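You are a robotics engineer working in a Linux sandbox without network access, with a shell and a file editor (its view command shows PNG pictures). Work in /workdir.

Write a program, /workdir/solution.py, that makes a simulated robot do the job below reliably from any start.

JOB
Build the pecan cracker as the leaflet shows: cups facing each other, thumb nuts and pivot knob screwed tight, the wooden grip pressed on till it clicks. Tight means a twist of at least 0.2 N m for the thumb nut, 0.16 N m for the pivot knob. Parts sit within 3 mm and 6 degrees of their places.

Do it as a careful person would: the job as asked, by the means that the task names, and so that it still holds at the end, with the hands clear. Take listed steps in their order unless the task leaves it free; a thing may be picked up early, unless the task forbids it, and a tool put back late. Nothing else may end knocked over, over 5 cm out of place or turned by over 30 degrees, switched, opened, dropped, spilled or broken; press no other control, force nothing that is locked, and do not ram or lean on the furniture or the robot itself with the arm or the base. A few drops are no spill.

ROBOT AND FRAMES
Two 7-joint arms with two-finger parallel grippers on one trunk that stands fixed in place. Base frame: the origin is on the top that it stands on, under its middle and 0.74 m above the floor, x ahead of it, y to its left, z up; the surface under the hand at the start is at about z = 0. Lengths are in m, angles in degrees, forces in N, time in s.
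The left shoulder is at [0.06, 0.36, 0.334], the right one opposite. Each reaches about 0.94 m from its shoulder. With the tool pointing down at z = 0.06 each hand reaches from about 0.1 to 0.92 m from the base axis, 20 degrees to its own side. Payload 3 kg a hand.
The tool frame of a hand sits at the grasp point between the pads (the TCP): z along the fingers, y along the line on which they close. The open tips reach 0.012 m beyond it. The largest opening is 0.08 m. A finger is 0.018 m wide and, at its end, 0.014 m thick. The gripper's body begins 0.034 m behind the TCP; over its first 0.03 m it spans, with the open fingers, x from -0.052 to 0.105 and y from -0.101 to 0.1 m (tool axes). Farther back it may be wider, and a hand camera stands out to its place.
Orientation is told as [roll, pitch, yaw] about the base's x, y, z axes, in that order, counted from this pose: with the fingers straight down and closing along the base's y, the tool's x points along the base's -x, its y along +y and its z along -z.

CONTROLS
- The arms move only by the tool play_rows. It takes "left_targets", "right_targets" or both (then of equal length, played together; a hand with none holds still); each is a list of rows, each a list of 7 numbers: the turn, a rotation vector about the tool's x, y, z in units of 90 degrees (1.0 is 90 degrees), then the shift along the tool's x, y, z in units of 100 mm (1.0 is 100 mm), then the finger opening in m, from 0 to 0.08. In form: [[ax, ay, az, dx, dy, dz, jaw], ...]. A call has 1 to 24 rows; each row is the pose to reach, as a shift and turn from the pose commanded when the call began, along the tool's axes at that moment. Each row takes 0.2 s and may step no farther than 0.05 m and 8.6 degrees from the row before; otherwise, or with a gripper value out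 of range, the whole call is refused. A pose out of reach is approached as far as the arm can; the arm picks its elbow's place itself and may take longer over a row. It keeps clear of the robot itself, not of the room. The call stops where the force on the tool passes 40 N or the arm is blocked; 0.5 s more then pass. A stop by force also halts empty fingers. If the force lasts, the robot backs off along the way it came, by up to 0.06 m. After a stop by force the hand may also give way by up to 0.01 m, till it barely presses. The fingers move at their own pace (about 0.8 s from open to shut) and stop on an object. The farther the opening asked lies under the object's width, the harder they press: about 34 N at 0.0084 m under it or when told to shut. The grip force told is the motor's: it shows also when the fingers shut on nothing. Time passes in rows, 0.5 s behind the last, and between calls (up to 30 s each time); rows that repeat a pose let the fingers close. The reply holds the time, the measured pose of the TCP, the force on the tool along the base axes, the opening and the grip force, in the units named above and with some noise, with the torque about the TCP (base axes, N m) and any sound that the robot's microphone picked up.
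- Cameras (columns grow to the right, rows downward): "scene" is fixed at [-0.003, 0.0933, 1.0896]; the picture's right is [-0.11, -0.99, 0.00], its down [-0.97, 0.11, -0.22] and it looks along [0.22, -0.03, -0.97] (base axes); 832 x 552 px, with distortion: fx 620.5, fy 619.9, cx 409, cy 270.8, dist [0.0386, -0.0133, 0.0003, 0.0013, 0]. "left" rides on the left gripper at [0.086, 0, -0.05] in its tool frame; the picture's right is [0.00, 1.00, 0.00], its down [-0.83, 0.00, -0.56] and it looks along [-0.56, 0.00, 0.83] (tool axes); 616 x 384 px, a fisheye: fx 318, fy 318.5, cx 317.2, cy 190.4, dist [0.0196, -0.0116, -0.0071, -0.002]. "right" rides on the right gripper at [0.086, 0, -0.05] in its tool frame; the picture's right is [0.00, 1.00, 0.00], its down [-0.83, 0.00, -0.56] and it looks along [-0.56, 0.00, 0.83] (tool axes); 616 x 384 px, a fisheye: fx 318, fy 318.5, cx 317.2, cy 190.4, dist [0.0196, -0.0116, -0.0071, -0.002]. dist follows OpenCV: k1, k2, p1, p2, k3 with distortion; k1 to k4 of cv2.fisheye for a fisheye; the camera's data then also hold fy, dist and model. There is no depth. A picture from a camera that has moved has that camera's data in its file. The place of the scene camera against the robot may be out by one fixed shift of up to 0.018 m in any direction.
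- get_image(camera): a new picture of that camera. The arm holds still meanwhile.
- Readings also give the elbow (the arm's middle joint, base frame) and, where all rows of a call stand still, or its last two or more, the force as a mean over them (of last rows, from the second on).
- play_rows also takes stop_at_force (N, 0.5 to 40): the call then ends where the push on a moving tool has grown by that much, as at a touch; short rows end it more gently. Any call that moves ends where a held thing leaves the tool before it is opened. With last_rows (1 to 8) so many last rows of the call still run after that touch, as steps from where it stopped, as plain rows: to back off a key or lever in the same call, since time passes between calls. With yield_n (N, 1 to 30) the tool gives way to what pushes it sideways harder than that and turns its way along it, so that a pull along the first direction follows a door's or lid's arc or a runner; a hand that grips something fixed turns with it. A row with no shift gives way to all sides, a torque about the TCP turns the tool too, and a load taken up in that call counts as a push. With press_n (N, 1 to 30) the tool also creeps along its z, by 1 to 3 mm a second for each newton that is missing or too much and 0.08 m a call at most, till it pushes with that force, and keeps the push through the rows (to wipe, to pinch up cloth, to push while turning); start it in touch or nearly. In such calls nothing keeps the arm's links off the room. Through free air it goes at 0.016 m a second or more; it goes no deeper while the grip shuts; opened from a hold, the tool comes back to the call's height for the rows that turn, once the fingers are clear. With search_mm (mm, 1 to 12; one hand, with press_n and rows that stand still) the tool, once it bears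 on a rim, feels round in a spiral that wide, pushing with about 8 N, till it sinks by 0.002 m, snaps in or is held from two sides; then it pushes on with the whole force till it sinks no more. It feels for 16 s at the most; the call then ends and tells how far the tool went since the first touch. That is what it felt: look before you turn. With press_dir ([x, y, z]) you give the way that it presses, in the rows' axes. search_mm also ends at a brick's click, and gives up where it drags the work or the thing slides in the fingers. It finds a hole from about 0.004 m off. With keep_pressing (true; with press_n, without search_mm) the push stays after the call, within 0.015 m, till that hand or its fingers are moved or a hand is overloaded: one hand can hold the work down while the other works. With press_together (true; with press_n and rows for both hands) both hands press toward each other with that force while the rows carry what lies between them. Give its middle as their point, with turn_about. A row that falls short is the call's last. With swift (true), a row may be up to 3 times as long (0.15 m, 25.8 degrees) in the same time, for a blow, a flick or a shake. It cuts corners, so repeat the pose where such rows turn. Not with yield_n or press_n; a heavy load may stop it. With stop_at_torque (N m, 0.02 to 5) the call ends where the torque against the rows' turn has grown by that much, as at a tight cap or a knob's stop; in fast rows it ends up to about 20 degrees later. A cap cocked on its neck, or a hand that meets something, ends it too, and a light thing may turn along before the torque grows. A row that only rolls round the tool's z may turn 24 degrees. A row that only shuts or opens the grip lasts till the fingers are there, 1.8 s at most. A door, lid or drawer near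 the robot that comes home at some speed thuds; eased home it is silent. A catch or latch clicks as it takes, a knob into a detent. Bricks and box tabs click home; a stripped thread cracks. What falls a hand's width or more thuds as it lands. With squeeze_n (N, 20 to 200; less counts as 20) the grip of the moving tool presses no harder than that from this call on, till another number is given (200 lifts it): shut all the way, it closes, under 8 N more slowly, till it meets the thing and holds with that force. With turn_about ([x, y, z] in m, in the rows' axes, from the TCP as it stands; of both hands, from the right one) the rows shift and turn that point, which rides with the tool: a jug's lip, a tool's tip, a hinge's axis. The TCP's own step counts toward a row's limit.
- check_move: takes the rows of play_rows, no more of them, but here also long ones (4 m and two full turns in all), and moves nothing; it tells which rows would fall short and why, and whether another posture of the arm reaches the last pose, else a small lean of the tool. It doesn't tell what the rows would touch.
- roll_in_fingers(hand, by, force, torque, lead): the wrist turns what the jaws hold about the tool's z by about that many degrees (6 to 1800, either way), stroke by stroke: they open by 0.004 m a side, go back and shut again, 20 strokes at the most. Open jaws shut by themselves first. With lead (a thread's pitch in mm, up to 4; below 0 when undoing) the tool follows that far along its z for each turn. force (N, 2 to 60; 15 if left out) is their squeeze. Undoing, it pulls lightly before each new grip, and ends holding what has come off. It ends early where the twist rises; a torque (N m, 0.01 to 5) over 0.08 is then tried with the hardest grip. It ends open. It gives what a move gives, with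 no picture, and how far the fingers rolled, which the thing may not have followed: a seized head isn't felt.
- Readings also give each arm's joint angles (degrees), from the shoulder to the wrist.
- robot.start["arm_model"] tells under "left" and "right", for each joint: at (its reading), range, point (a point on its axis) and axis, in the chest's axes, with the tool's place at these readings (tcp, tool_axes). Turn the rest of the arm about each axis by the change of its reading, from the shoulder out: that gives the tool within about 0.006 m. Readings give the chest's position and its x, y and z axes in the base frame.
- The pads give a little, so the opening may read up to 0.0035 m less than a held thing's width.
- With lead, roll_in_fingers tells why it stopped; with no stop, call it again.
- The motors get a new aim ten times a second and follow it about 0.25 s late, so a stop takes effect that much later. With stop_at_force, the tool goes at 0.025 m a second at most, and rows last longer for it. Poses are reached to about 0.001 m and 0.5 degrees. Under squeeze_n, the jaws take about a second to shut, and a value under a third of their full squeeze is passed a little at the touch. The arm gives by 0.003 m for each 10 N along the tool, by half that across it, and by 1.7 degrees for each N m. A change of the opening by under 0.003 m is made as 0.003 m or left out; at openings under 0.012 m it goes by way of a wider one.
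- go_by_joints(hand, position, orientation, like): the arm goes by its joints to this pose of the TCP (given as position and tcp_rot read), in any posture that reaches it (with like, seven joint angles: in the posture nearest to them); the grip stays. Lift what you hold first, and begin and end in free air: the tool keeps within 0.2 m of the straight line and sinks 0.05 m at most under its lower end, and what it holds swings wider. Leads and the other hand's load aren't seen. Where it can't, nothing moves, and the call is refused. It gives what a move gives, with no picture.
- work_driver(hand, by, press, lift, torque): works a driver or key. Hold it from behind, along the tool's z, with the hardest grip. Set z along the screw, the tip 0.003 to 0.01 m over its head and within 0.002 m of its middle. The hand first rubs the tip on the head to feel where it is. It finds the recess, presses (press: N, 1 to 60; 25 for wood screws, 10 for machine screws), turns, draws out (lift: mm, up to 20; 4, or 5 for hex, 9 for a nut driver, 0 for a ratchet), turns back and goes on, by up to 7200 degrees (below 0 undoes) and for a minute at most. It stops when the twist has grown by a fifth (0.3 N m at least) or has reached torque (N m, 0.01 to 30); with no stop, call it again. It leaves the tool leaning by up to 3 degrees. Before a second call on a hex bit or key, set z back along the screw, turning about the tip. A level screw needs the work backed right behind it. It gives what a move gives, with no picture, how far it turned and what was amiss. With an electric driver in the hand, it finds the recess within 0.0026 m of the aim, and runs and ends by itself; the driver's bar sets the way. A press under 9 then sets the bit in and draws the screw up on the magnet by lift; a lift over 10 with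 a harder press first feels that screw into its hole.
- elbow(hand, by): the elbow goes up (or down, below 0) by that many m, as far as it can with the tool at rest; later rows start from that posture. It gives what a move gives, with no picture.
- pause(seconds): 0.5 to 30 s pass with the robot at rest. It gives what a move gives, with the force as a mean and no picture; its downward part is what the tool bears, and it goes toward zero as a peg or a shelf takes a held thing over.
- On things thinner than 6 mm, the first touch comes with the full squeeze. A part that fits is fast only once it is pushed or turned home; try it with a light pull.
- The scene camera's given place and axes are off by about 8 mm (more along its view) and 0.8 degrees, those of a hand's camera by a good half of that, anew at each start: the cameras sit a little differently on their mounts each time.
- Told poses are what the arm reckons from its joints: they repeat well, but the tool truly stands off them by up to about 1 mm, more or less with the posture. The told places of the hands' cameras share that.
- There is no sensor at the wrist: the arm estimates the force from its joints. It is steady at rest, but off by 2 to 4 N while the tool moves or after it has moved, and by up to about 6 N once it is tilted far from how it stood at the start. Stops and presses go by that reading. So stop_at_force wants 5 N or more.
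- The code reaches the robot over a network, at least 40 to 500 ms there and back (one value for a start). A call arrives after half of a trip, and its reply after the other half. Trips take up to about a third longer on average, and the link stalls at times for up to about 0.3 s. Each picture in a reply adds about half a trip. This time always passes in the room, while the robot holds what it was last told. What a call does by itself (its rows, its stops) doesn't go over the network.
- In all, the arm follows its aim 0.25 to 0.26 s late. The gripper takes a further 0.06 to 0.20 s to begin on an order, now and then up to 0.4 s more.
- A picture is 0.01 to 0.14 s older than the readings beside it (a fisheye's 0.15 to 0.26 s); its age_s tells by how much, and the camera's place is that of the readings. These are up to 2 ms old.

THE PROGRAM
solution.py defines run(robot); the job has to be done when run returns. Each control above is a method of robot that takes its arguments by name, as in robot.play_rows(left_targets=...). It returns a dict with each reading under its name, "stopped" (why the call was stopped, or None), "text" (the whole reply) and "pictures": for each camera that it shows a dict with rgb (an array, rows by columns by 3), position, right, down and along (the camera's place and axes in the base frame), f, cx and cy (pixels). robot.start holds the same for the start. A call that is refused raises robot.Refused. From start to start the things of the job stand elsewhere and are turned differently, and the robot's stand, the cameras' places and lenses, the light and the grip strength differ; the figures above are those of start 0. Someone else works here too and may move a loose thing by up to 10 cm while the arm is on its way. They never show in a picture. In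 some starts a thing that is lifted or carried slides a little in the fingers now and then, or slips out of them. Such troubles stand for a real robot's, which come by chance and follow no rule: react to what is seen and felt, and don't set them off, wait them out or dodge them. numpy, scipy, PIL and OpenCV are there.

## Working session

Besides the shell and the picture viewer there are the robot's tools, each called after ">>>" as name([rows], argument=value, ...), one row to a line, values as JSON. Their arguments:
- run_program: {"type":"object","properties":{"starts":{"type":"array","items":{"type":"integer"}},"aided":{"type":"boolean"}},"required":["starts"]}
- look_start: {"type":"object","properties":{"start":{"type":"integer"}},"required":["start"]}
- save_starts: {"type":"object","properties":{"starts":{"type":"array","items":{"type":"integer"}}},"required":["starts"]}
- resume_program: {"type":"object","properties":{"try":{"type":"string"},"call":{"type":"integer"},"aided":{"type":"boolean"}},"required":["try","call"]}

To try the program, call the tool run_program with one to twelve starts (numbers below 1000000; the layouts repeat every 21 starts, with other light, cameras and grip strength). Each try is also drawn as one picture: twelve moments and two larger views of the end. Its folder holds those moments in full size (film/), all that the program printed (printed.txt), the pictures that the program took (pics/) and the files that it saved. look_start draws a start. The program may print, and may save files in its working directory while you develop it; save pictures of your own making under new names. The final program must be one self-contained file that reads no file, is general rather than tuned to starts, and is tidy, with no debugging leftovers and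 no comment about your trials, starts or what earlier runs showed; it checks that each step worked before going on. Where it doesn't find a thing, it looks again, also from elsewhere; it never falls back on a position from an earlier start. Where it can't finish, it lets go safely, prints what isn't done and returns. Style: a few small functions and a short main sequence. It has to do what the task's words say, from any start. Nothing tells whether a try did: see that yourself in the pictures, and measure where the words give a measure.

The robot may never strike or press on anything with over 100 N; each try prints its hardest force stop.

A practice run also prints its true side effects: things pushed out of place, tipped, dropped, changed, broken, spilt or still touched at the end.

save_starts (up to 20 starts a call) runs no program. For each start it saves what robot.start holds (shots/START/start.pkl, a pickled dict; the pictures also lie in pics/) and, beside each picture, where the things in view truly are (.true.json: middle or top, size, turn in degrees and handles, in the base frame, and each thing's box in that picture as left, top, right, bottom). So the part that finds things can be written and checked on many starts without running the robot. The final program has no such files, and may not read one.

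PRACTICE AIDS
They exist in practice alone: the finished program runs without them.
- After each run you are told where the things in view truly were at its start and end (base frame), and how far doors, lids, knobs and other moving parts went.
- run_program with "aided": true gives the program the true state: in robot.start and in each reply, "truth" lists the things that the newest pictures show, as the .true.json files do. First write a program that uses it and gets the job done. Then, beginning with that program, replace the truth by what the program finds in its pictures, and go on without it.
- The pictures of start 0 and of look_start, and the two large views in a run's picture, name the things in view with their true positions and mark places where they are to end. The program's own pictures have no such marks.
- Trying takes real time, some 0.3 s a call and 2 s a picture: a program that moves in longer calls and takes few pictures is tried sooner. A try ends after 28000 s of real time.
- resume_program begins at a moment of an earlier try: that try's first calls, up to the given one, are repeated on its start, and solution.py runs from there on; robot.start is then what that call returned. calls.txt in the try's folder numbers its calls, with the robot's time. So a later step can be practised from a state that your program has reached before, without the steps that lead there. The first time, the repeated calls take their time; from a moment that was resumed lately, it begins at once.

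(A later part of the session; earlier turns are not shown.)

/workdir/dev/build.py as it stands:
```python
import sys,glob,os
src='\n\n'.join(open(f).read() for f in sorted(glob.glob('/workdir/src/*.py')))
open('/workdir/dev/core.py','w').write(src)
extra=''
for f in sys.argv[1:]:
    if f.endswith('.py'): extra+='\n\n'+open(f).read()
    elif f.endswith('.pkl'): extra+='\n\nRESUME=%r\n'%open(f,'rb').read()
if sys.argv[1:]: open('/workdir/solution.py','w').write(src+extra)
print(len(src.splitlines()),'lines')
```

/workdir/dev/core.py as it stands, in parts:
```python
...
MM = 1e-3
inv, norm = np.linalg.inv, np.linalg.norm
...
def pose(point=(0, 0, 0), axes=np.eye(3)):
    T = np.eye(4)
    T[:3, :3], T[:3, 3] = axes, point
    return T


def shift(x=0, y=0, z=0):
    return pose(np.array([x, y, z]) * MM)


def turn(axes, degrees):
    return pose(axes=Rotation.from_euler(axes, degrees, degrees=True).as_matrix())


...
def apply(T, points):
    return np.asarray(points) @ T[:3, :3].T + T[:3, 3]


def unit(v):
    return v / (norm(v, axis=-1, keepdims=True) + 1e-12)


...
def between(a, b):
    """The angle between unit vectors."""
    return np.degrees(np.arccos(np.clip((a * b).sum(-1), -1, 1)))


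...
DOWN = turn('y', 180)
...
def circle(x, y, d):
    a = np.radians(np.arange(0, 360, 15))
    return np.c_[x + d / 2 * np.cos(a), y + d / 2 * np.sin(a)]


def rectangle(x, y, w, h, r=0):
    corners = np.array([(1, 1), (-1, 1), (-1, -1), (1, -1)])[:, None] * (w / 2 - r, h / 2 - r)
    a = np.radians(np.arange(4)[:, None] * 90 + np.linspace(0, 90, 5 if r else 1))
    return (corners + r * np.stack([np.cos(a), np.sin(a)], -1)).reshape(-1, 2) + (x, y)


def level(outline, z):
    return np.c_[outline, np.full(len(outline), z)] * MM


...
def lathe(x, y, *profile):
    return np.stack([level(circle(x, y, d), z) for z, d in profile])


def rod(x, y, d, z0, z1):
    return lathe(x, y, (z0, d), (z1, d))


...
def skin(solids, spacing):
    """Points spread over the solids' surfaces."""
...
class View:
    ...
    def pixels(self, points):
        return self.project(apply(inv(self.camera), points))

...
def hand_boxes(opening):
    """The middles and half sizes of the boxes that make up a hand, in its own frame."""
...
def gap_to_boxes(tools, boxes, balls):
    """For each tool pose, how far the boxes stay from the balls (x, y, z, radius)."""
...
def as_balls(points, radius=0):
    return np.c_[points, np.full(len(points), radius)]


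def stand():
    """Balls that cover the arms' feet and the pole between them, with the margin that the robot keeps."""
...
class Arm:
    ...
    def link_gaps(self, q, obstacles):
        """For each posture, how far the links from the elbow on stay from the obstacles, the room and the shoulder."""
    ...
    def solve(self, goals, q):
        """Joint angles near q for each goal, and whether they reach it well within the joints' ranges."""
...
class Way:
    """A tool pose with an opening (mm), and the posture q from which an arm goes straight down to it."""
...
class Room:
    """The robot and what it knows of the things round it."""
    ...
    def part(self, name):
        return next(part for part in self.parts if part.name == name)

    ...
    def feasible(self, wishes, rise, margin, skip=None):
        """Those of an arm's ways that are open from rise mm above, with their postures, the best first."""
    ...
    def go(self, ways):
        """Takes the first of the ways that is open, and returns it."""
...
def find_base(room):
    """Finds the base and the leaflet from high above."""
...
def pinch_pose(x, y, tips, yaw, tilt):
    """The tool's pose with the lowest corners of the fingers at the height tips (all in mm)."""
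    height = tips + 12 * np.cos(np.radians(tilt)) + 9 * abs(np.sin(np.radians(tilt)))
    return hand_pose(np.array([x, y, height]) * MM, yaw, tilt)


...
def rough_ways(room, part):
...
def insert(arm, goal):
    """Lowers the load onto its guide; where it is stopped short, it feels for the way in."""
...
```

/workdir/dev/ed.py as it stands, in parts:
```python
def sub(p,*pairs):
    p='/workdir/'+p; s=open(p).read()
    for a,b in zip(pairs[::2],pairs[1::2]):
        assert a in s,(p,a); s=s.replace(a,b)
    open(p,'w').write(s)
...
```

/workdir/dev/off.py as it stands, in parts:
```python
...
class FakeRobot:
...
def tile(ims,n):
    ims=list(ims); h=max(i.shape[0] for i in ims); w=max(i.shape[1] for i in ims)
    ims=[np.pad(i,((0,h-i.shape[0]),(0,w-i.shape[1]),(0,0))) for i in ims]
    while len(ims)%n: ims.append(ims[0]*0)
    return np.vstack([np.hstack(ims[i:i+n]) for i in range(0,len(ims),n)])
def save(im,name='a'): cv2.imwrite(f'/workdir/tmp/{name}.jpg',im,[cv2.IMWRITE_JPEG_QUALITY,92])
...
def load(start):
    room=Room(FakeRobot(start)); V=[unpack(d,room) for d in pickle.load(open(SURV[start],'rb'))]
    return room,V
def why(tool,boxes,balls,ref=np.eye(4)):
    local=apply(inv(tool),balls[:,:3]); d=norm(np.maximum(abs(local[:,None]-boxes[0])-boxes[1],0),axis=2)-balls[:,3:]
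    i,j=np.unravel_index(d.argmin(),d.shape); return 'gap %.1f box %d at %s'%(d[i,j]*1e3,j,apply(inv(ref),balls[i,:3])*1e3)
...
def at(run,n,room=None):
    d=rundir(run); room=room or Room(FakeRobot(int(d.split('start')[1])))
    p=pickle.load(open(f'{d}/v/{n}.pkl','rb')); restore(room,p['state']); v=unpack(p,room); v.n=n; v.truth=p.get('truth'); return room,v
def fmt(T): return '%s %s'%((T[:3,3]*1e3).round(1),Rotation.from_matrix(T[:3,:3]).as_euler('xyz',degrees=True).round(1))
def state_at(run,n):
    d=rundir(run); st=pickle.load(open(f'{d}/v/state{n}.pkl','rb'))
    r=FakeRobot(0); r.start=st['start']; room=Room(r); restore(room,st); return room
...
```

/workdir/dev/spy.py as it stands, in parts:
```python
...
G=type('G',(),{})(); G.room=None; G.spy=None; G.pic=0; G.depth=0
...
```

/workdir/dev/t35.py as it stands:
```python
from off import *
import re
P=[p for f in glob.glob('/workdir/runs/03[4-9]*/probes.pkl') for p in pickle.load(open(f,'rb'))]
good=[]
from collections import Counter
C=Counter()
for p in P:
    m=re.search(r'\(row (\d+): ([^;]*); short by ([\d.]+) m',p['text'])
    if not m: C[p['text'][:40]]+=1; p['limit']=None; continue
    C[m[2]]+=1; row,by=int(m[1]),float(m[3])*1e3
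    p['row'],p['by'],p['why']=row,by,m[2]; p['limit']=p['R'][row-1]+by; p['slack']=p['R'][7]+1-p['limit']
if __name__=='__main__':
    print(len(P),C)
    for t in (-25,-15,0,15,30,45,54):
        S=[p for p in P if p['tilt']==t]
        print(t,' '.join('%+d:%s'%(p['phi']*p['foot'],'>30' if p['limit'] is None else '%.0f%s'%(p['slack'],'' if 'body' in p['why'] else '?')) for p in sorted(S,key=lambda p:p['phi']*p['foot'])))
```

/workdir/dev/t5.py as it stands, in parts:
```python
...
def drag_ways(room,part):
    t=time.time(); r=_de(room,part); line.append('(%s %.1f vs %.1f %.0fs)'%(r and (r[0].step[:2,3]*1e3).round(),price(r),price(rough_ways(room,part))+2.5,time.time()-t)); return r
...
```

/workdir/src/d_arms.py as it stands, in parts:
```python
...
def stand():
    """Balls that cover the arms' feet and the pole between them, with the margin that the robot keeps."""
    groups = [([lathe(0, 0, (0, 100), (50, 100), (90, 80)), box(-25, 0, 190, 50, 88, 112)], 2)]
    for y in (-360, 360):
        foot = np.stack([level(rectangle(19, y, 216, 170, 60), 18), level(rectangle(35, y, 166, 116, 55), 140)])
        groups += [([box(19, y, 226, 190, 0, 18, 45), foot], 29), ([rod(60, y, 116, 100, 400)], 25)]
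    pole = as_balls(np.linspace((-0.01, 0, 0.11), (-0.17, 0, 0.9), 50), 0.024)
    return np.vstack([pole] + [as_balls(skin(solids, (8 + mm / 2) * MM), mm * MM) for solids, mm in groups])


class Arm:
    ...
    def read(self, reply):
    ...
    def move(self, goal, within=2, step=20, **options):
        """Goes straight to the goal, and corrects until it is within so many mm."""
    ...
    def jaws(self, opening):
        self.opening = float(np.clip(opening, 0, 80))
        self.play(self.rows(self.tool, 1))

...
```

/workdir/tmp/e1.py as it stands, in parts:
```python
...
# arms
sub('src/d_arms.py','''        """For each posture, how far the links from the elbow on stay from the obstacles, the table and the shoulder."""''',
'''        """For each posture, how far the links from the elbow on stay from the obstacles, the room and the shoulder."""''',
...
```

```bash
cd /workdir/dev && cat > t36.py <<'E'
from t35 import *
from scipy.spatial import ConvexHull
def cloud(y):
    foot=lathe(60,y,(0,144),(60,138),(140,116)); post=rod(60,y,116,140,400)
    rear=np.stack([level(rectangle(-35,y,118,190,15),0),level(rectangle(-35,y,118,190,15),20),level(rectangle(-20,y,130,110,30),75)])
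    return [as_balls(skin([s],4*MM)) for s in (foot,post,rear)]
CL={1:cloud(360),-1:cloud(-360)}
names=['body0','body1','brk','cam','camarm','body2','f','f','f','f','f','f']
def at_limit(p,lim):
    T=p['tools'][0].copy(); d=unit(p['tools'][0,:3,3]-p['tools'][1,:3,3]); T[:3,3]+=d*(lim-p['R'][0])*MM; return T
def dists(T,p):
    B=hand_boxes(p['op']); out={}
    for cn,c in zip('FPR',CL[p['foot']]):
        local=apply(inv(T),c[:,:3]); d=norm(np.maximum(abs(local[:,None]-B[0])-B[1],0),axis=2).min(0)*1e3
        for n,x in zip(names,d): out[n,cn]=min(x,out.get((n,cn),1e9))
    return out
if __name__=='__main__':
  for p in sorted(P,key=lambda p:p['phi']*p['foot'])[::3]:
    lim=p['limit'] or p['R'][-1]+3; D=dists(at_limit(p,lim),p)
    f=min(v for k,v in D.items() if k[0]=='f'); o=sorted((v,k) for k,v in D.items() if k[0]!='f')
    print('%+4d yaw%+3d t%d op%d %s f%.0f'%(p['phi']*p['foot'],(p['yaw']-p['phi'])*p['foot'],p['tilt'],p['op'],'LIM' if p['limit'] else 'free',f),' '.join('%s%s %.0f'%(*k,v) for v,k in o[:2]))
E
python3 t36.py
```

```text
 -76 yaw+52 t45 op70 free f32 body0F 39 camF 49
 -71 yaw+35 t54 op10 LIM f31 camF 34 camP 34
 -66 yaw+54 t54 op43 free f30 body0F 34 body1F 48
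 -64 yaw +2 t54 op43 LIM f37 camF 34 camP 34
 -61 yaw-20 t54 op10 LIM f33 camF 34 camP 35
 -58 yaw-32 t54 op43 free f33 camF 44 camP 45
 -55 yaw-23 t45 op43 LIM f43 camF 32 camP 34
 -55 yaw +1 t54 op70 LIM f41 camF 36 camP 36
 -49 yaw+44 t54 op70 free f21 camF 42 camP 42
 -47 yaw-10 t54 op70 LIM f34 camF 35 camP 35
 -45 yaw +0 t54 op70 LIM f40 camF 35 camP 36
 -43 yaw-36 t45 op43 LIM f35 camF 34 camP 35
 -41 yaw +9 t54 op43 LIM f35 camF 34 camP 35
 -39 yaw-26 t54 op70 free f32 camF 42 camP 43
 -34 yaw-24 t54 op10 LIM f32 camF 34 camP 34
 -31 yaw+21 t54 op70 LIM f31 camF 34 camP 34
 -26 yaw+18 t54 op10 LIM f33 camF 34 camP 34
 -21 yaw-43 t54 op70 LIM f21 body0F 41 camF 44
 -19 yaw+30 t54 op43 LIM f26 camF 34 camP 34
 -17 yaw-49 t54 op43 LIM f26 body0F 31 camF 45
 -12 yaw-53 t54 op43 LIM f34 body0F 30 body1F 44
 -10 yaw-52 t54 op10 LIM f44 body0F 30 body1F 44
  -6 yaw -3 t54 op10 LIM f35 camF 34 camP 34
  -4 yaw +7 t54 op43 LIM f33 camF 31 camP 32
  -3 yaw-21 t54 op43 LIM f28 camF 32 camP 32
  +0 yaw+51 t54 op70 LIM f16 body0F 30 body1F 44
  +3 yaw-11 t54 op43 LIM f32 camF 32 camP 32
  +8 yaw-41 t54 op10 LIM f27 camF 31 camP 31
  +9 yaw +5 t54 op43 LIM f31 camF 29 camP 30
 +11 yaw-16 t54 op43 LIM f30 camF 31 camP 31
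 +17 yaw +7 t54 op10 LIM f30 camF 29 camP 29
 +21 yaw+26 t54 op43 LIM f22 camF 29 camP 29
 +25 yaw-44 t54 op43 LIM f18 camF 32 camP 33
 +28 yaw-14 t54 op43 LIM f28 camF 28 camP 29
 +30 yaw-10 t54 op43 LIM f30 camF 29 camP 30
 +33 yaw+18 t54 op70 free f30 camF 33 camP 34
 +35 yaw+29 t54 op43 free f27 camF 36 camP 37
 +36 yaw+25 t54 op43 free f28 camF 35 camP 35
 +38 yaw-21 t54 op43 LIM f25 camF 27 camP 27
 +38 yaw-31 t54 op10 LIM f25 camF 28 camP 28
 +42 yaw +6 t45 op43 LIM f42 camF 22 camP 24
 +44 yaw +6 t54 op10 free f29 camF 28 camP 29
 +46 yaw-30 t54 op43 LIM f20 camF 26 camP 26
 +48 yaw-28 t45 op43 LIM f33 camF 22 camP 24
 +49 yaw-41 t45 op70 LIM f20 camF 24 camP 26
 +51 yaw +0 t54 op10 free f32 camF 31 camP 31
 +53 yaw-15 t45 op43 LIM f41 camF 22 camP 23
 +56 yaw+41 t54 op70 free f32 body0R 47 body0F 50
 +57 yaw-49 t54 op10 free f32 body0F 36 camF 37
 +59 yaw-17 t45 op43 LIM f39 camF 21 camP 23
 +61 yaw+41 t54 op43 free f33 body0R 35 body0F 44
 +64 yaw-46 t54 op70 free f32 body0F 52 camF 54
 +66 yaw+22 t45 op43 LIM f31 camF 21 camP 23
 +67 yaw +1 t54 op43 free f29 camF 28 camP 28
 +73 yaw -4 t54 op70 free f32 camF 26 camP 26
 +77 yaw -1 t54 op43 free f29 camF 27 camP 27
 +79 yaw+49 t54 op43 LIM f34 body0R 8 body1R 25
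 +83 yaw+51 t54 op70 LIM f26 body0R 7 body1R 23
 +86 yaw+47 t45 op70 LIM f26 body0R 14 body1R 31
 +88 yaw-33 t45 op10 LIM f32 camF 18 camP 20
 +89 yaw-32 t54 op43 free f30 camF 37 camP 37
 +92 yaw-33 t45 op70 free f31 camF 24 camP 26
 +96 yaw-38 t45 op43 free f26 camF 21 camP 23
 +98 yaw+34 t54 op10 LIM f35 body0R 6 body1R 23
+101 yaw+20 t54 op43 free f5 body0R 11 body1R 29
+104 yaw +0 t54 op43 free f1 body0R 32 camF 34
+105 yaw+38 t45 op10 LIM f41 body0R 7 body1R 23
+108 yaw -7 t54 op43 free f2 camF 35 camP 36
+112 yaw+30 t54 op70 free f2 body0R 0 body1R 17
+115 yaw-37 t45 op70 free f22 camF 27 camP 29
+119 yaw-27 t54 op10 free f4 camF 36 camP 37
+120 yaw-36 t54 op10 free f6 camF 39 camP 40
+121 yaw-44 t54 op70 free f12 camF 52 camP 52
+122 yaw+18 t45 op43 free f5 body0R 9 body1R 28
+123 yaw+36 t54 op10 LIM f29 body0R 0 body1R 15
```

```bash
cd /workdir/dev && cat > ../tmp/q.py <<'E'
import sys; sys.path.insert(0,'/workdir/dev')
from off import *
for st in range(0,21,2):
    r=Room(FakeRobot(st)); print(st,(r.arms[0].pivots[0]*1e3).round(1),(r.arms[1].pivots[0]*1e3).round(1),r.arms[0].robot.start['chest position'])
r=state_at('032_start112',1141); print((r.arms[0].pivots*1e3).round(1),(r.arms[1].pivots*1e3).round(1))
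E
python3 ../tmp/q.py
```

```text
0 [ 59.9 359.9 334. ] [  59.9 -360.1  334. ] [-0.0001, -0.0001, 0.334]
2 [ 59.9 360.  334.1] [  59.9 -360.   334.1] [-0.0001, 0.0, 0.3341]
4 [ 60.1 359.9 333.9] [  60.1 -360.1  333.9] [0.0001, -0.0001, 0.3339]
6 [ 59.8 359.9 334.1] [  59.8 -360.1  334.1] [-0.0002, -0.0001, 0.3341]
8 [ 60.1 360.1 333.9] [  60.1 -359.9  333.9] [0.0001, 0.0001, 0.3339]
10 [ 60.  359.9 334.2] [  60.  -360.1  334.2] [-0.0, -0.0001, 0.3342]
12 [ 60.1 360.  333.9] [  60.1 -360.   333.9] [0.0001, 0.0, 0.3339]
14 [ 59.9 360.1 333.9] [  59.9 -359.9  333.9] [-0.0001, 0.0001, 0.3339]
16 [ 59.9 360.1 334. ] [  59.9 -359.9  334. ] [-0.0001, 0.0001, 0.334]
18 [ 60.  359.9 334. ] [  60.  -360.1  334. ] [-0.0, -0.0001, 0.334]
20 [ 59.9 359.9 334. ] [  59.9 -360.1  334. ] [-0.0001, -0.0001, 0.334]
[[ 60.  360.1 334. ]
 [ 60.  360.1 334. ]
 [ 82.3 356.6 649.2]
 [162.  335.9 643.4]
 [524.9 241.2 527. ]
 [524.9 241.2 527. ]
 [610.1 218.8 420. ]] [[  60.  -359.9  334. ]
 [  60.  -359.9  334. ]
 [  90.  -354.   648.6]
 [ 169.  -331.6  640.6]
 [ 527.4 -229.5  516.5]
 [ 527.4 -229.5  516.5]
 [ 612.  -205.2  409.5]]
```

View /workdir/runs/032_start112/pics/000_scene.png

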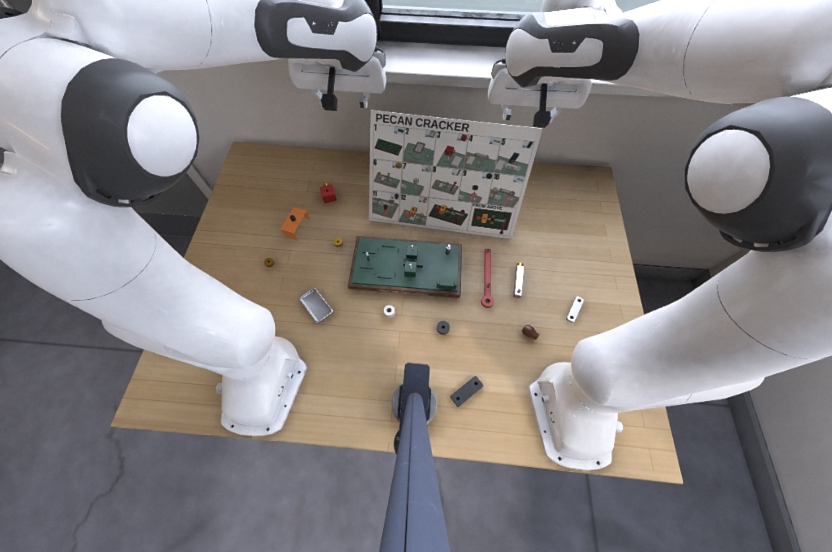

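```bash
cd /workdir/dev && cat > ../tmp/q.py <<'E'
import sys; sys.path.insert(0,'/workdir/dev')
from off import *
ims=[]
X,Y=np.meshgrid(np.arange(200,-120,-1.),np.arange(520,200,-1.),indexing='ij')
pts=np.stack([X,Y,0*X],-1).reshape(-1,3)*MM
def rect(v):
    uv=v.pixels(pts).reshape(*X.shape,2).astype(np.float32)
    im=cv2.remap(v.lens['rgb'][:,:,::-1],uv[...,0],uv[...,1],cv2.INTER_LINEAR)
    for x in range(200,-120,-50): cv2.line(im,(0,200-x),(320,200-x),(255,0,0),1); cv2.putText(im,str(x),(0,200-x-2),0,.35,(0,0,255))
    for y in range(510,200,-50): cv2.line(im,(520-y,0),(520-y,320),(255,0,0),1); cv2.putText(im,str(y),(520-y,315),0,.35,(0,0,255))
    return im
cands=[]
for run in ('032_start112',)+tuple(os.path.basename(d) for d in sorted(glob.glob('/workdir/runs/02[79]_*'))):
    for f in glob.glob(f'/workdir/runs/{run}/v/[0-9]*.pkl'):
        p=pickle.load(open(f,'rb')); L=p['lens']; c=np.array(L['position']); d=np.array((0.05,0.36,0))-c
        if norm(d)<0.36 and between(unit(d),np.array(L['along']))<38 and int(os.path.basename(f)[:-4])>50: cands.append((np.degrees(np.arctan2(-d[1],-d[0])),run,int(os.path.basename(f)[:-4])))
cands.sort(); print(len(cands))
A=np.array([c[0] for c in cands])
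for a in np.linspace(A.min(),A.max(),8):
    c=cands[abs(A-a).argmin()]; room,v=at(c[1],c[2]); print(c); ims.append(rect(v))
save(tile(ims,4),'b')
E
python3 ../tmp/q.py
```

```text
68
(np.float64(-84.18528284071967), '029_start27', 102)
(np.float64(-69.77609395717923), '027_start12', 176)
(np.float64(-56.720926557275774), '027_start17', 135)
(np.float64(-38.78467324573867), '029_start32', 527)
(np.float64(-15.303791305972123), '029_start36', 450)
(np.float64(-9.266970327282268), '029_start36', 437)
(np.float64(14.68177049825198), '032_start112', 473)
(np.float64(22.21083011400839), '029_start22', 516)
```

View /workdir/tmp/b.jpg

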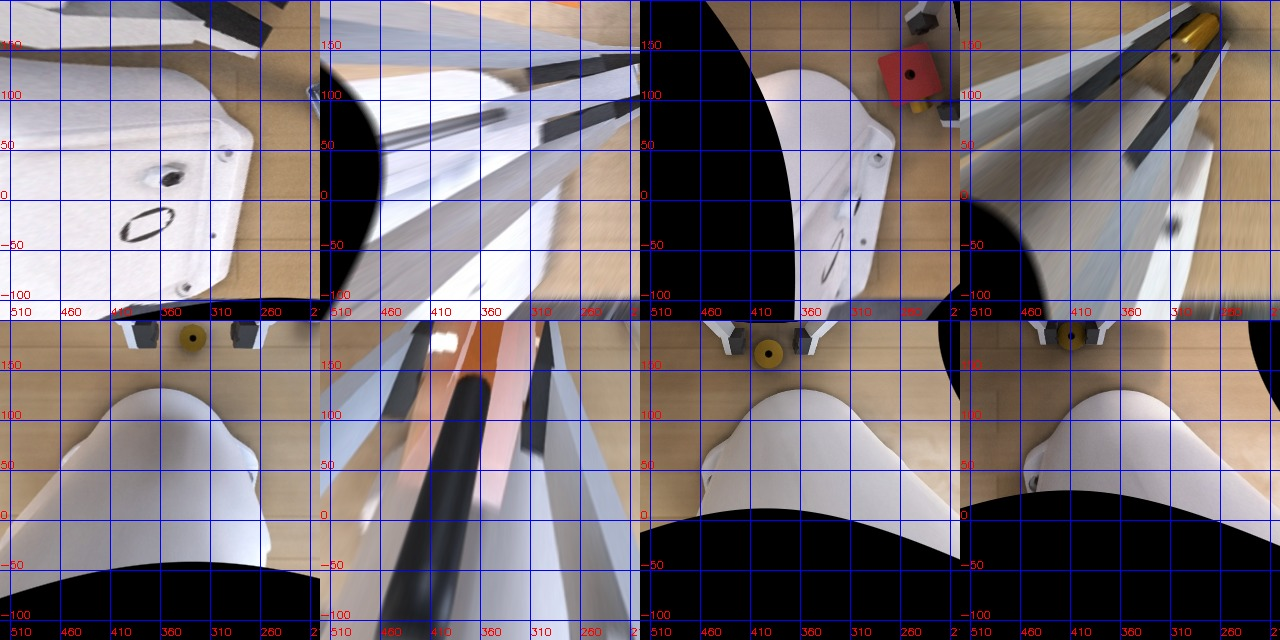

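```bash
cd /workdir/dev && cat > t37.py <<'E'
from t36 import *
for side in ('left','right'):
  print(side)
  L=[]
  for p in P:
    if p['side']!=side or not p['limit']: continue
    T=at_limit(p,p['limit']); D=dists(T,p)
    o=sorted((v,k) for k,v in D.items() if k[0]!='f')
    if o[0][1][0]!='cam': continue
    c=apply(T,(0.1,0,-0.055))*1e3-(60,360*p['foot'],0)
    L.append((np.degrees(np.arctan2(c[1],c[0])),o[0][0],p['tilt'],p['yaw']-p['phi'],p['q'][0],p['foot']))
  print(' '.join('%+d:%.0f(%d,%+d)'%l[:4] for l in sorted(L)))
E
python3 t37.py
```

```text
left
-72:35(54,+19) -71:34(54,+35) -64:34(54,+24) -62:34(54,-11) -60:34(54,+2) -56:35(54,-4) -54:34(54,-20) -53:35(54,+4) -51:36(54,+1) -50:35(54,-5) -43:35(54,-30) -42:35(54,+0) -39:34(54,+9) -37:36(54,+44) -34:34(54,-28) -34:34(45,-30) -32:35(54,-41) -31:34(54,+21) -30:34(45,-36) -28:34(54,-24) -26:34(54,+18) -21:34(54,+30) -19:32(54,+20) -15:34(54,+12) -12:32(54,+31) -11:27(15,+24) -8:33(54,-1) -5:34(54,-3) -3:32(54,+7) -2:33(54,-20) +4:32(54,-13) +5:32(54,-11) +8:29(54,+5) +12:31(54,-37) +13:38(54,-42) +18:29(15,-10) +18:29(54,-26) +22:26(45,+2) +26:30(54,-32) +28:28(54,-14) +28:32(54,-44) +28:29(54,-34) +29:27(54,+21) +29:28(54,-2) +32:28(54,-8) +35:22(45,+6) +38:27(54,-21) +38:28(54,-26) +39:28(54,-31) +45:26(54,-28) +46:26(54,-30) +51:29(30,-1) +53:21(45,+22) +54:29(30,+1) +59:24(54,-1) +59:21(45,-17)
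right
-93:18(45,+33) -73:20(45,+26) -56:24(45,+41) -53:22(45,+15) -53:22(45,+28) -51:25(54,+6) -50:23(45,+30) -46:27(54,+10) -39:25(45,+8) -38:28(54,+44) -38:27(54,+23) -35:27(54,+18) -33:28(54,+1) -31:28(54,+34) -28:29(54,+10) -24:27(54,-4) -15:29(54,-26) -14:29(54,-7) -12:29(54,-5) -12:31(54,+16) -12:31(54,+41) -11:32(54,+33) -5:31(54,-35) +0:32(54,+21) +2:32(54,-38) +4:35(45,+43) +5:31(54,-7) +6:31(54,-32) +6:31(54,-23) +7:34(54,-42) +13:33(54,+21) +16:34(54,+18) +16:33(54,+12) +22:31(45,+15) +24:34(54,-35) +30:35(54,+21) +30:35(54,+4) +30:33(54,-25) +39:33(45,-2) +40:35(54,-3) +42:35(54,+10) +43:35(54,-21) +45:32(45,+23) +53:34(45,-34) +57:34(54,+16) +58:34(54,-20) +58:35(54,+10) +70:34(54,-15)
```

```bash
cd /workdir/dev && cat > t38.py <<'E'
from t35 import *
def stand2(m=29,dx=2,dy=5,mp=25):
    groups=[]
    for s in (-1,1):
        y=360*s
        plate=np.array([(75,y-70),(75,y+70),(57,y+96),(-78,y+72),(-95,y+45),(-95,y-45),(-78,y-72),(57,y-96)])
        groups+=[([np.stack([level(plate,0),level(plate,18)]),
                   np.stack([level(circle(60,y,140),0),level(circle(60+dx,y-dy*s,116),140)]),
                   np.stack([level(rectangle(-15,y,150,130,30),18),level(rectangle(5,y,110,100,30),120)])],m),([rod(60+dx,y-dy*s,116,100,400)],mp)]
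    return np.vstack([as_balls(skin(solids,(8+mm/2)*MM),mm*MM) for solids,mm in groups])
def test(S,show=False):
    out=[]
    for p in P:
        T0=p['tools'][0]; d=unit(p['tools'][0,:3,3]-p['tools'][1,:3,3]); R=np.arange(p['R'][0]+6,p['R'][-1]-1,-1.)
        tools=[pose(d*(r-p['R'][0])*MM)@T0 for r in R]; near=S[norm(S[:,:3]-T0[:3,3],axis=1)<.3]
        g=gap_to_boxes(tools,hand_boxes(p['op']),near)/MM; pred=R[np.argmax(g<1.3)]+1 if (g<1.3).any() else R[-1]
        if p['limit']: out.append((pred-p['limit'],p['phi']*p['foot'],p['tilt'],(p['yaw']-p['phi'])*p['foot']))
    o=np.array(out); print('min %.0f  <-1: %d <-2: %d median %.1f mean %.1f'%(o[:,0].min(),(o[:,0]<-1).sum(),(o[:,0]<-2).sum(),np.median(o[:,0]),o[:,0].mean()))
    if show: print(' '.join('%+d:%.0f'%(a[1],a[0])+('(t%d y%+d)'%(a[2],a[3]))*int(a[0]<-1) for a in sorted(out,key=lambda a:a[1])))
if __name__=='__main__':
    test(stand())
    test(stand2(),True); test(stand2(30,2,5)); test(stand2(31,2,5),True)
E
python3 t38.py
```

```text
min -1  <-1: 0 <-2: 0 median 21.0 mean 18.1
min -4  <-1: 3 <-2: 2 median 2.0 mean 4.9
-75:3 -73:6 -71:1 -68:20 -65:2 -65:6 -64:4 -64:6 -61:1 -61:1 -60:1 -59:5 -57:0 -56:1 -55:2 -55:4 -55:0 -50:1 -47:0 -47:1 -46:0 -45:0 -44:0 -43:0 -43:0 -43:0 -42:1 -41:1 -41:0 -40:-1 -35:0 -35:6 -34:1 -33:0 -31:0 -29:0 -29:1 -26:1 -23:7 -22:3 -21:8 -20:1 -20:0 -19:2 -18:1 -17:1 -17:2 -16:6 -15:-1 -12:-2(t54 y-53) -11:9 -11:-1 -10:-3(t54 y-52) -9:8 -9:0 -6:-1 -6:1 -5:0 -4:1 -3:2 -3:8 -3:1 -2:0 -2:1 +0:13 +1:14 +3:1 +3:1 +6:13 +7:0 +8:1 +9:1 +9:10 +9:2 +10:8 +10:12 +11:1 +15:1 +16:6 +17:1 +20:3 +21:-4(t54 y-51) +21:6 +24:6 +25:2 +25:11 +26:9 +28:2 +28:1 +30:12 +30:1 +32:2 +34:2 +35:1 +36:3 +36:5 +37:1 +38:3 +38:5 +38:4 +38:3 +40:3 +42:5 +44:3 +45:8 +46:9 +48:3 +49:2 +49:8 +53:5 +55:3 +59:5 +64:19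 +66:7 +71:5 +79:16 +80:22 +83:25 +85:5 +86:9 +86:23 +88:17 +92:10 +95:12 +98:17 +98:9 +100:13 +105:11 +113:13 +115:17 +120:20 +122:22 +123:20
min -2  <-1: 1 <-2: 0 median 3.0 mean 5.8
min -2  <-1: 2 <-2: 0 median 4.0 mean 6.9
-75:5 -73:8 -71:3 -68:22 -65:4 -65:8 -64:6 -64:9 -61:3 -61:3 -60:3 -59:7 -57:2 -56:3 -55:4 -55:6 -55:2 -50:-2(t54 y-30) -47:2 -47:3 -46:2 -45:0 -44:2 -43:2 -43:2 -43:0 -42:3 -41:3 -41:2 -40:2 -35:2 -35:8 -34:3 -33:2 -31:2 -29:2 -29:4 -26:3 -23:9 -22:5 -21:10 -20:3 -20:2 -19:4 -18:3 -17:3 -17:3 -16:8 -15:1 -12:0 -11:11 -11:2 -10:-1 -9:10 -9:2 -6:1 -6:4 -5:2 -4:3 -3:4 -3:10 -3:3 -2:3 -2:3 +0:14 +1:16 +3:3 +3:3 +6:14 +7:1 +8:3 +9:2 +9:12 +9:2 +10:10 +10:13 +11:2 +15:3 +16:8 +17:3 +20:5 +21:-2(t54 y-51) +21:7 +24:8 +25:5 +25:13 +26:11 +28:4 +28:4 +30:14 +30:3 +32:4 +34:4 +35:3 +36:5 +36:7 +37:3 +38:4 +38:6 +38:5 +38:4 +40:5 +42:7 +44:5 +45:9 +46:11 +48:5 +49:4 +49:10 +53:7 +55:5 +59:8 +64:21 +66:9 +71:8 +79:17 +80:24 +83:27 +85:8 +86:11 +86:25 +88:19 +92:12 +95:15 +98:19 +98:10 +100:16 +105:13 +113:18 +115:19 +120:23 +122:25 +123:23
```

```bash
cd /workdir && cp -r src tmp/src_031 && cat dev/ed.py && python3 - <<'E'
import sys; sys.path.insert(0,'dev')
from ed import *
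s=open('src/d_arms.py').read()
old=s[s.index("    for y in (-360, 360):\n"):s.index("    pole = ")]
new='''    plate = np.array([(75, -70), (75, 70), (57, 96), (-78, 72), (-95, 45), (-95, -45), (-78, -72), (57, -96)])
    for y, top in ((-360, -355), (360, 355)):
        foot = [(level(plate + (0, y), 0), level(plate + (0, y), 18)),
                (level(circle(60, y, 140), 0), level(circle(62, top, 116), 140)),
                (level(rectangle(-15, y, 150, 130, 30), 18), level(rectangle(5, y, 110, 100, 30), 120))]
        groups += [([np.stack(rings) for rings in foot], 30), ([rod(62, top, 116, 100, 400)], 25)]
'''
open('src/d_arms.py','w').write(s.replace(old,new))
E
cat > dev/x8.py <<'E'
import re
def MAIN(room):
    for arm in room.arms: arm.move(shift(-40, 0, 70) @ arm.tool)
    find_base(room)
    G.depth=1
    rng=np.random.default_rng(6); out=[]; t0=time.time()
    for arm,foot,n in ((room.arms[0],1,45),(room.arms[0],-1,90),(room.arms[1],1,135),(room.arms[1],-1,160)):
      t0=time.time()
      while time.time()-t0<200 and len(out)<n:
        phi=rng.uniform(-125,125)
        if foot!=arm.sign: phi=-foot*rng.uniform(-10,130)
        tilt=rng.choice([0,0,0,15,30,-15,-25]); op=rng.choice([10,43,43,70])
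        yaw=rng.uniform(0,360) if tilt==0 else phi+rng.uniform(-75,75)+180*(tilt<0)
        c=np.array([70,360*foot]); d=turn('z',phi)[:2,0]; R=np.arange(260,60,-2.)
        tools=np.array([pinch_pose(*(c+r*d),6,yaw,tilt) for r in R])
        near=room.stand[norm(room.stand[:,:2]-c*MM,axis=1)<.2]
        gaps=gap_to_boxes(tools,hand_boxes(op),near); k=np.argmax(gaps<0)
        if k<8 or k+16>len(R): continue
        ways=room.feasible([Way(arm,tools[k-7],op)],65,1)
        if not ways or ways[0].cost>8: continue
        try:
            room.tried=[]; room.go(ways); arm.jaws(op)
        except Trouble: continue
        rows=[]
        for g in tools[k-7:k+16]:
            w=inv(arm.tool)@g; rows.append([*(Rotation.from_matrix(w[:3,:3]).as_rotvec(degrees=True)/90).tolist(),*(w[:3,3]*10).tolist(),op*MM])
        text=arm.robot.r.check_move(**{arm.side+'_targets':rows})['text']
        out.append(dict(side=arm.side,foot=foot,phi=phi,yaw=yaw,tilt=tilt,op=op,tools=tools[k-7:k+16],R=R[k-7:k+16],q=arm.q,text=text))
        pickle.dump(out,open('probes.pkl','wb'))
E
python3 dev/build.py dev/spy.py dev/x8.py
```

```text
def sub(p,*pairs):
    p='/workdir/'+p; s=open(p).read()
    for a,b in zip(pairs[::2],pairs[1::2]):
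        assert a in s,(p,a); s=s.replace(a,b)
    open(p,'w').write(s)
def cut(p,a,b,new):
    p='/workdir/'+p; s=open(p).read(); i=s.index(a); j=s.index(b,i+1) if b else len(s)
    open(p,'w').write(s[:i]+new+s[j:])
1866 lines
```

>>> run_program(starts=[0], aided=true)

```text
start 0: the program ran to its end; ended at 634 s after 474 calls; force stops 0; side effects: none; picture: runs/035_start0/film.png
truly, at the start (base frame, m): cracker base middle [0.355, 0.05, 0.038], turned -90.0 degrees; shell pan middle [0.456, 0.353, 0.006], turned -99.0 degrees; anvil block middle [0.239, 0.307, 0.016], turned -154.0 degrees; ram bar middle [0.147, 0.066, 0.017], turned 159.0 degrees; keeper plate middle [0.117, 0.19, 0.004], turned 15.0 degrees; pivot spacer middle [0.235, -0.095, 0.01], turned -140.0 degrees; cracker lever middle [0.312, -0.176, 0.013], turned -76.0 degrees; toggle link middle [0.514, -0.288, 0.004], turned 125.0 degrees; shell guard middle [0.293, 0.393, 0.029], turned -109.0 degrees; thumb nut middle [0.488, 0.179, 0.007], turned 45.0 degrees; thumb nut middle [0.464, 0.11, 0.007], turned 91.0 degrees; thumb nut middle [0.411, 0.277, 0.007], turned -102.0 degrees; pivot knob middle [0.174, -0.038, 0.008], turned 146.0 degrees; lever grip middle [0.026, -0.18, 0.014], turned -23.0 degrees; leaflet middle [0.631, 0.02, 0.133], turned -90.0 degrees
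truly, at the end (base frame, m): cracker base middle [0.355, 0.05, 0.038], turned -90.0 degrees; shell pan middle [0.456, 0.353, 0.006], turned -99.0 degrees; anvil block middle [0.239, 0.307, 0.016], turned -154.0 degrees; ram bar middle [0.147, 0.066, 0.017], turned 159.0 degrees; keeper plate middle [0.117, 0.19, 0.004], turned 15.0 degrees; pivot spacer middle [0.235, -0.095, 0.01], turned -140.0 degrees; cracker lever middle [0.312, -0.176, 0.013], turned -76.0 degrees; toggle link middle [0.514, -0.288, 0.004], turned 125.0 degrees; shell guard middle [0.293, 0.393, 0.029], turned -109.0 degrees; thumb nut middle [0.488, 0.179, 0.007], turned 45.0 degrees; thumb nut middle [0.464, 0.11, 0.007], turned 91.0 degrees; thumb nut middle [0.411, 0.277, 0.007], turned -102.0 degrees; pivot knob middle [0.174, -0.038, 0.008], turned 146.0 degrees; lever grip middle [0.026, -0.18, 0.014], turned -23.0 degrees
```

```bash
cd /workdir/dev; cat > t39.py <<'E'
from t38 import *
print(C)
room=Room(FakeRobot(0)); S=stand()
for p in sorted(P[224:],key=lambda p:(p['side'],p['foot'],p['phi'])):
    p['own']=(p['side']=='left')==(p['foot']>0)
for own in (True,False):
    out=[]
    for p in P:
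        if 'own' not in p or p['own']!=own: continue
        arm=room.arms[p['side']=='right']; q=np.array(p['q'])[None]; pred=p['R'][-1]
        for T,r in zip(p['tools'],p['R']):
            q,ok=arm.solve(T[None],q)
            if not ok[0] or gap_to_boxes([T],hand_boxes(p['op']),S)[0]<1.3*MM or arm.link_gaps(q,S)[0]<5*MM: pred=r+2; break
        out.append((p['phi']*p['foot'],'>' if not p['limit'] else '%.0f'%(pred-p['limit'])+('' if 'body' in p['why'] else '?')+('(t%d y%+d)'%(p['tilt'],(p['yaw']-p['phi'])*p['foot']) if pred-p['limit']<-1 else '')))
    print(own,' '.join('%+d:%s'%o for o in sorted(out)))
E
sed -i "s#for f in glob.glob('/workdir/runs/03\[4-9\]\*/probes.pkl')#for f in sorted(glob.glob('/workdir/runs/03[4-9]*/probes.pkl'))#" t35.py; python3 t39.py; grep -c REFUSED ../runs/035*/log.txt; grep "out of reach" ../runs/035*/log.txt | head -5 | cut -c1-400
```

```text
Counter({"the arm would meet the robot's body": 188, 'every row is in reach': 91})
True 
False -97:-3(t15 y+46) -91:7 -89:0 -89:9 -86:-2(t0 y+264) -84:4 -84:1 -84:7 -82:-2(t0 y+344) -80:3 -78:12 -77:17 -77:3 -76:2 -74:-4(t-15 y+146) -72:-4(t-25 y-146) -72:7 -71:3 -68:5 -66:4 -65:5 -63:3 -63:0 -59:2 -58:-3(t-25 y-198) -58:-4(t0 y+366) -56:4 -56:5 -55:2 -55:-4(t0 y-91) -55:-3(t0 y+368) -53:3 -52:4 -44:1 -42:11 -42:2 -37:2 -36:7 -35:-1 -35:5 -34:7 -33:2 -30:1 -30:2 -28:-3(t0 y+6) -25:3 -25:2 -25:6 -25:-4(t-25 y+150) -23:12 -19:1 -16:2 -12:3 -9:1 -8:7
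0
```

```bash
cd /workdir/dev && cat > t40.py <<'E'
from t35 import *
def stand3(m=30,mid=(70,134),mp=25,d0=140,sp=8):
    groups=[]
    plate = np.array([(75, -70), (75, 70), (57, 96), (-78, 72), (-95, 45), (-95, -45), (-78, -72), (57, -96)])
    for y, top in ((-360, -355), (360, 355)):
        foot = [(level(plate + (0, y), 0), level(plate + (0, y), 18)),
                (level(circle(60, y, d0), 0), level(circle(61,(y+top)/2,mid[1]),mid[0]),level(circle(62, top, 116), 140)),
                (level(rectangle(-15, y, 150, 130, 30), 18), level(rectangle(5, y, 110, 100, 30), 120))]
        groups += [([np.stack(rings) for rings in foot], m), ([rod(62, top, 116, 100, 400)], mp)]
    return np.vstack([as_balls(skin(solids,(sp+mm/2)*MM),mm*MM) for solids,mm in groups])
def test(S,show=False):
    out=[]
    for n,p in enumerate(P):
        if not p['limit']: continue
        T0=p['tools'][0]; d=unit(p['tools'][0,:3,3]-p['tools'][1,:3,3]); R=np.arange(p['limit']+24,p['limit']-10,-1.)
        tools=[pose(d*(r-p['R'][0])*MM)@T0 for r in R]; near=S[norm(S[:,:3]-T0[:3,3],axis=1)<.3]
        B=hand_boxes(p['op']); g=gap_to_boxes(tools,B,near)/MM; k=np.argmax(g<1.3) if (g<1.3).any() else -1
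        out.append((R[k]+1-p['limit'],n,why(tools[k],B,near),p['tilt']))
    o=np.array([a[0] for a in out]); print(len(S),'min %.0f  <-1: %d <-2: %d median %.1f mean %.1f'%(o.min(),(o<-1.1).sum(),(o<-2.1).sum(),np.median(o),o.mean()))
    if show:
        for a in out:
            if a[0]<-1.1: print('  %.0f'%a[0],*a[1:])
test(stand3(30,(70,128)),True)
test(stand3(30,(70,134)),True)
test(stand3(30,(60,138)))
test(stand3(31,(70,132)))
test(stand3(32,(70,130)))
E
python3 t40.py; sed -n '/^def skin/,/^def /p' ../src/a_geometry.py
```

```text
2062 min -6  <-1: 12 <-2: 9 median 3.0 mean 4.6
  -2 55 gap 0.8 box 0 at [117.47 325.38  52.5 ] 54
  -3 228 gap 0.9 box 3 at [   1.  -307.    99.6] 15
  -6 237 gap 0.5 box 2 at [  77.43 -296.5    87.5 ] -25
  -3 241 gap 0.7 box 3 at [ 116.43 -325.5    70.  ] 0
  -3 245 gap 1.1 box 0 at [  93.5 -301.4   52.5] 0
  -4 249 gap 1.3 box 2 at [  92.5  -302.75   87.5 ] -25
  -2 251 gap 0.5 box 0 at [117.47 325.38  52.5 ] 0
  -4 254 gap 1.2 box 5 at [ 46.99 298.98 140.  ] -15
  -5 261 gap 0.4 box 2 at [121.62 340.7   87.5 ] -25
  -3 269 gap 1.3 box 3 at [106.25 312.25  70.  ] 0
  -2 275 gap 0.8 box 3 at [ 77.56 295.68  70.  ] 0
  -4 276 gap 0.9 box 3 at [ 93.   302.07  70.  ] 0
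2066 min -3  <-1: 5 <-2: 2 median 4.0 mean 5.5
  -3 228 gap 0.9 box 3 at [   1.  -307.    99.6] 15
  -3 237 gap 1.3 box 2 at [  78.01 -294.33   87.5 ] -25
  -2 249 gap 1.1 box 2 at [  93.62 -300.8    87.5 ] -25
  -2 254 gap 0.6 box 2 at [ 94.5  299.48  70.  ] -15
  -2 261 gap 1.2 box 2 at [123.79 340.12  87.5 ] -25
2016 min -3  <-1: 2 <-2: 1 median 5.0 mean 6.1
1978 min -4  <-1: 6 <-2: 1 median 4.5 mean 6.3
1910 min -3  <-1: 4 <-2: 1 median 5.0 mean 7.0
def skin(solids, spacing):
    """Points spread over the solids' surfaces."""
    quads = []
    for solid in solids:
        closed = np.concatenate([0 * solid[:1] + solid[0].mean(0), solid, 0 * solid[:1] + solid[-1].mean(0)])
        turned = np.roll(closed, -1, 1)
        quads += list(np.stack([closed[:-1], turned[:-1], closed[1:], turned[1:]], 2).reshape(-1, 4, 3))
    points = []
    for a, b, c, d in quads:
        u, v = (np.linspace(0, 1, 2 + int(max(norm(e), norm(f)) / spacing))
                for e, f in ((b - a, d - c), (c - a, d - b)))
        u, v = u[:, None, None], v[None, :, None]
        points.append(((a + (b - a) * u) * (1 - v) + (c + (d - c) * u) * v).reshape(-1, 3))
    points = np.vstack(points)
    return points[np.unique(np.round(points / (0.7 * spacing)), axis=0, return_index=True)[1]]
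```

```bash
cd /workdir && python3 - <<'E'
import sys; sys.path.insert(0,'dev')
from ed import *
sub('src/d_arms.py',"(level(circle(60, y, 140), 0), level(circle(62, top, 116), 140)),","(level(circle(60, y, 140), 0), level(circle(61, (y + top) / 2, 138), 60), level(circle(62, top, 116), 140)),")
E
python3 dev/build.py; cat dev/t5.py; cat > tmp/q.py <<'E'
import sys; sys.path.insert(0,'/workdir/dev')
from off import *
room=state_at('032_start112',464); part=room.parts[5]; print(fmt(part.pose))
for dx in (0,-2,-4,-8):
    was=part.pose; part.pose=shift(dx)@was
    W=rough_ways(room,part)
    print(dx,[(w.arm.side[0],round(w.cost,1),round(w.hold.cost,1),round(w.opening),fmt(w.goal@DOWN)) for w in W[:4]])
    print('  drags',[(w.arm.side[0],round(w.cost,1),fmt(w.goal@DOWN)) for w in drag_ways(room,part)[:2]])
    part.pose=was
E
python3 tmp/q.py
```

```text
1866 lines
from off import *
# kinematic dry run of the planner on the true layouts
def swing(self,q): self.q=np.array(q); self.tool=self.tools(self.q[None])[0]; core.SW+=1
Arm.swing=swing; core.SW=0
def goto(arm,T): q,ok=arm.solve(T[None],arm.q[None]); arm.swing(q[0]); arm.tool=T
line=[]
def pick(room,part,ways):
    way=room.go(ways); arm=way.arm; goto(arm,way.goal); arm.load=part; arm.held=inv(arm.tool)@part.pose; arm.width=way.hold.width
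    core.LAST=way; return arm
def lift(arm,mm): goto(arm,shift(z=mm)@arm.tool)
def set_aside(room,arm):
    s=room.go(spare_ways(room,arm,landings(arm.load,Hold(inv(arm.held),arm.width))[0][1])); p=arm.load; p.pose=s.hold; arm.load=None; arm.width+=10
    line.append(f'{p.name.split()[-1][:4].upper()}[{arm.side[0]}{core.LAST.cost:.1f}>{s.cost:.1f}]')
def approach(room,part,ways):
    way=room.go(ways); goto(way.arm,way.goal); way.arm.width=0; line.append(f'DRAG-{part.name.split()[-1][:4]}[{way.arm.side[0]}{way.cost:.1f}]'); return way,None
Arm.play=lambda *a,**k:None
Arm.slide=lambda s,g,*a,**k:goto(s,g)
core.let_go=lambda arm,rise:goto(arm,shift(z=rise)@arm.tool)
core.seek=lambda *a:None
_de=core.drag_ways
def drag_ways(room,part):
    t=time.time(); r=_de(room,part); line.append('(%s %.1f vs %.1f %.0fs)'%(r and (r[0].step[:2,3]*1e3).round(),price(r),price(rough_ways(room,part))+2.5,time.time()-t)); return r
core.drag_ways=drag_ways
core.pick,core.lift,core.set_aside,core.approach=pick,lift,set_aside,approach
def job(st):
    room=Room(FakeRobot(st)); set_truth(room,st); t0=time.time(); line.clear(); core.SW=0
    for a in room.arms: a.swing(a.rest)
    for p in room.parts:
        n=p.name.split()[-1][:4]
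        try:
            if p.pose is None: raise Trouble('unseen')
            arm=fetch(room,p); w=core.LAST
            if w.cost>4: line.append(f'{n}:{arm.side[0]}{w.cost:.1f}')
            s=room.go(seat_ways(room,arm,p,Hold(inv(arm.held),arm.width),-1))
            if s.cost>3.5: line.append(f'{n}-seat:{s.cost:.1f}')
            arm.load=None; arm.width+=8
        except Trouble as e:
            line.append(f'!!{n}:{e}!!')
            for a in room.arms: a.load=None
        p.pose=room.seat(p); p.fitted=True; room.tried=[]
    print(st,*line,'%d swings %.0fs'%(core.SW,time.time()-t0),flush=True)
if __name__=='__main__':
    for st in [int(a) for a in sys.argv[1:]] or range(21): job(st)
[165.9 392.1   0. ] [ 0. -0. 14.]
0 [('l', np.float64(8.5), np.float64(5.2), 44, '[169.8 393.1  24.1] [-0. 57. 15.]'), ('l', np.float64(9.4), np.float64(7.1), 44, '[171.7 393.6  24.1] [-0. 57. 15.]'), ('l', np.float64(9.7), np.float64(5.2), 35, '[169.8 393.1  24.1] [-0. 57. 15.]'), ('l', np.float64(10.5), np.float64(7.1), 35, '[171.7 393.6  24.1] [-0. 57. 15.]')]
  drags []
-2 [('l', np.float64(10.3), np.float64(7.1), 44, '[169.7 393.6  24.1] [-0. 57. 15.]'), ('l', np.float64(11.7), np.float64(7.1), 35, '[169.7 393.6  24.1] [-0. 57. 15.]'), ('l', np.float64(13.7), np.float64(11.5), 43, '[171.6 394.1  24.1] [-0. 57. 15.]'), ('l', np.float64(14.9), np.float64(11.5), 34, '[171.6 394.1  24.1] [-0. 57. 15.]')]
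  drags []
-4 [('l', np.float64(14.6), np.float64(11.5), 43, '[169.6 394.1  24.1] [-0. 57. 15.]'), ('l', np.float64(16.2), np.float64(11.5), 34, '[169.6 394.1  24.1] [-0. 57. 15.]'), ('l', np.float64(17.7), np.float64(13.7), 43, '[173.5 395.2  20.4] [ 0. 54. 15.]'), ('l', np.float64(18.7), np.float64(13.7), 34, '[173.5 395.2  20.4] [ 0. 54. 15.]')]
  drags []
-8 []
  drags []
```

```bash
cd /workdir/dev && export OPENBLAS_NUM_THREADS=1; (python3 t5.py 0 1 2 3 4 5 6 7 8 9 10 > ../tmp/t5a.txt 2>&1 &); timeout 570 python3 t5.py 11 12 13 14 15 16 17 18 19 20 > ../tmp/t5b.txt 2>&1; sleep 5; cat ../tmp/t5a.txt ../tmp/t5b.txt
```

```text
0 ANVI[r1.4>1.6] RAM[r1.0>2.4] PLAT[r1.9>1.6] plat:r4.4 LEVE[l2.5>1.7] GRIP[r4.4>1.0] GUAR[l2.4>1.6] 174 swings 64s
1 ANVI[r1.9>1.0] RAM[r1.3>1.0] PLAT[l1.3>2.2] NUT[r1.5>4.3] NUT[l4.2>3.2] LEVE[l2.4>0.2] GUAR[l2.2>1.4] 203 swings 76s
2 NUT[r1.9>2.5] NUT[r1.3>2.2] LEVE[l1.7>0.4] KNOB[l1.8>2.8] GUAR[l1.5>2.0] 165 swings 69s
3 PAN[r1.4>2.4] PLAT[l5.2>2.0] NUT[r2.1>2.0] NUT[l2.1>2.7] LEVE[l2.0>0.4] GRIP[l3.4>0.6] 175 swings 60s
4 PLAT[l3.1>1.3] SPAC[r2.7>0.6] LEVE[r1.5>0.9] 138 swings 40s
5 ANVI[l2.4>1.4] PLAT[r1.8>1.5] NUT[r2.0>2.6] LEVE[l6.2>0.9] KNOB[l1.5>2.5] 154 swings 73s
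6 ([ 80. -89.] 5.5 vs 14.8 61s) DRAG-pan[r5.5] RAM[r1.1>1.7] LINK[r3.3>0.6] 137 swings 136s
11 ANVI[l2.5>1.4] PLAT[l2.7>2.7] NUT[r1.4>2.1] NUT[r1.6>2.6] 165 swings 59s
12 PAN[l3.5>3.1] RAM[r2.9>1.7] SPAC[l1.2>0.2] LEVE[r2.3>0.4] 141 swings 50s
13 PLAT[l1.6>1.8] NUT[r3.7>2.0] NUT[r1.2>2.1] LINK[l4.8>0.4] GRIP[l3.8>1.0] GUAR[r2.8>1.7] 171 swings 79s
14 RAM[l1.3>1.3] PLAT[l2.0>1.6] ([] 50.0 vs 15.0 15s) SPAC[l2.1>0.6] NUT[r4.8>2.9] LEVE[r1.8>0.1] KNOB[r2.2>2.6] GRIP[r2.9>1.4] 180 swings 104s
15 ([ 38. -11.] 4.0 vs 12.2 39s) DRAG-pan[r4.0] PLAT[l4.7>3.3] ([] 50.0 vs 52.5 15s) GUAR[r1.5>0.7] NUT[r4.3>4.1] GRIP[l1.0>0.6] 175 swings 158s
16 PAN[l0.8>2.7] ANVI[l1.1>2.5] RAM[l3.8>1.8] PLAT[r1.5>2.7] NUT[l2.0>2.7] KNOB[l1.2>2.2] GRIP[r5.9>0.8] GUAR[l2.9>5.6] guar:r5.2 210 swings 103s
```

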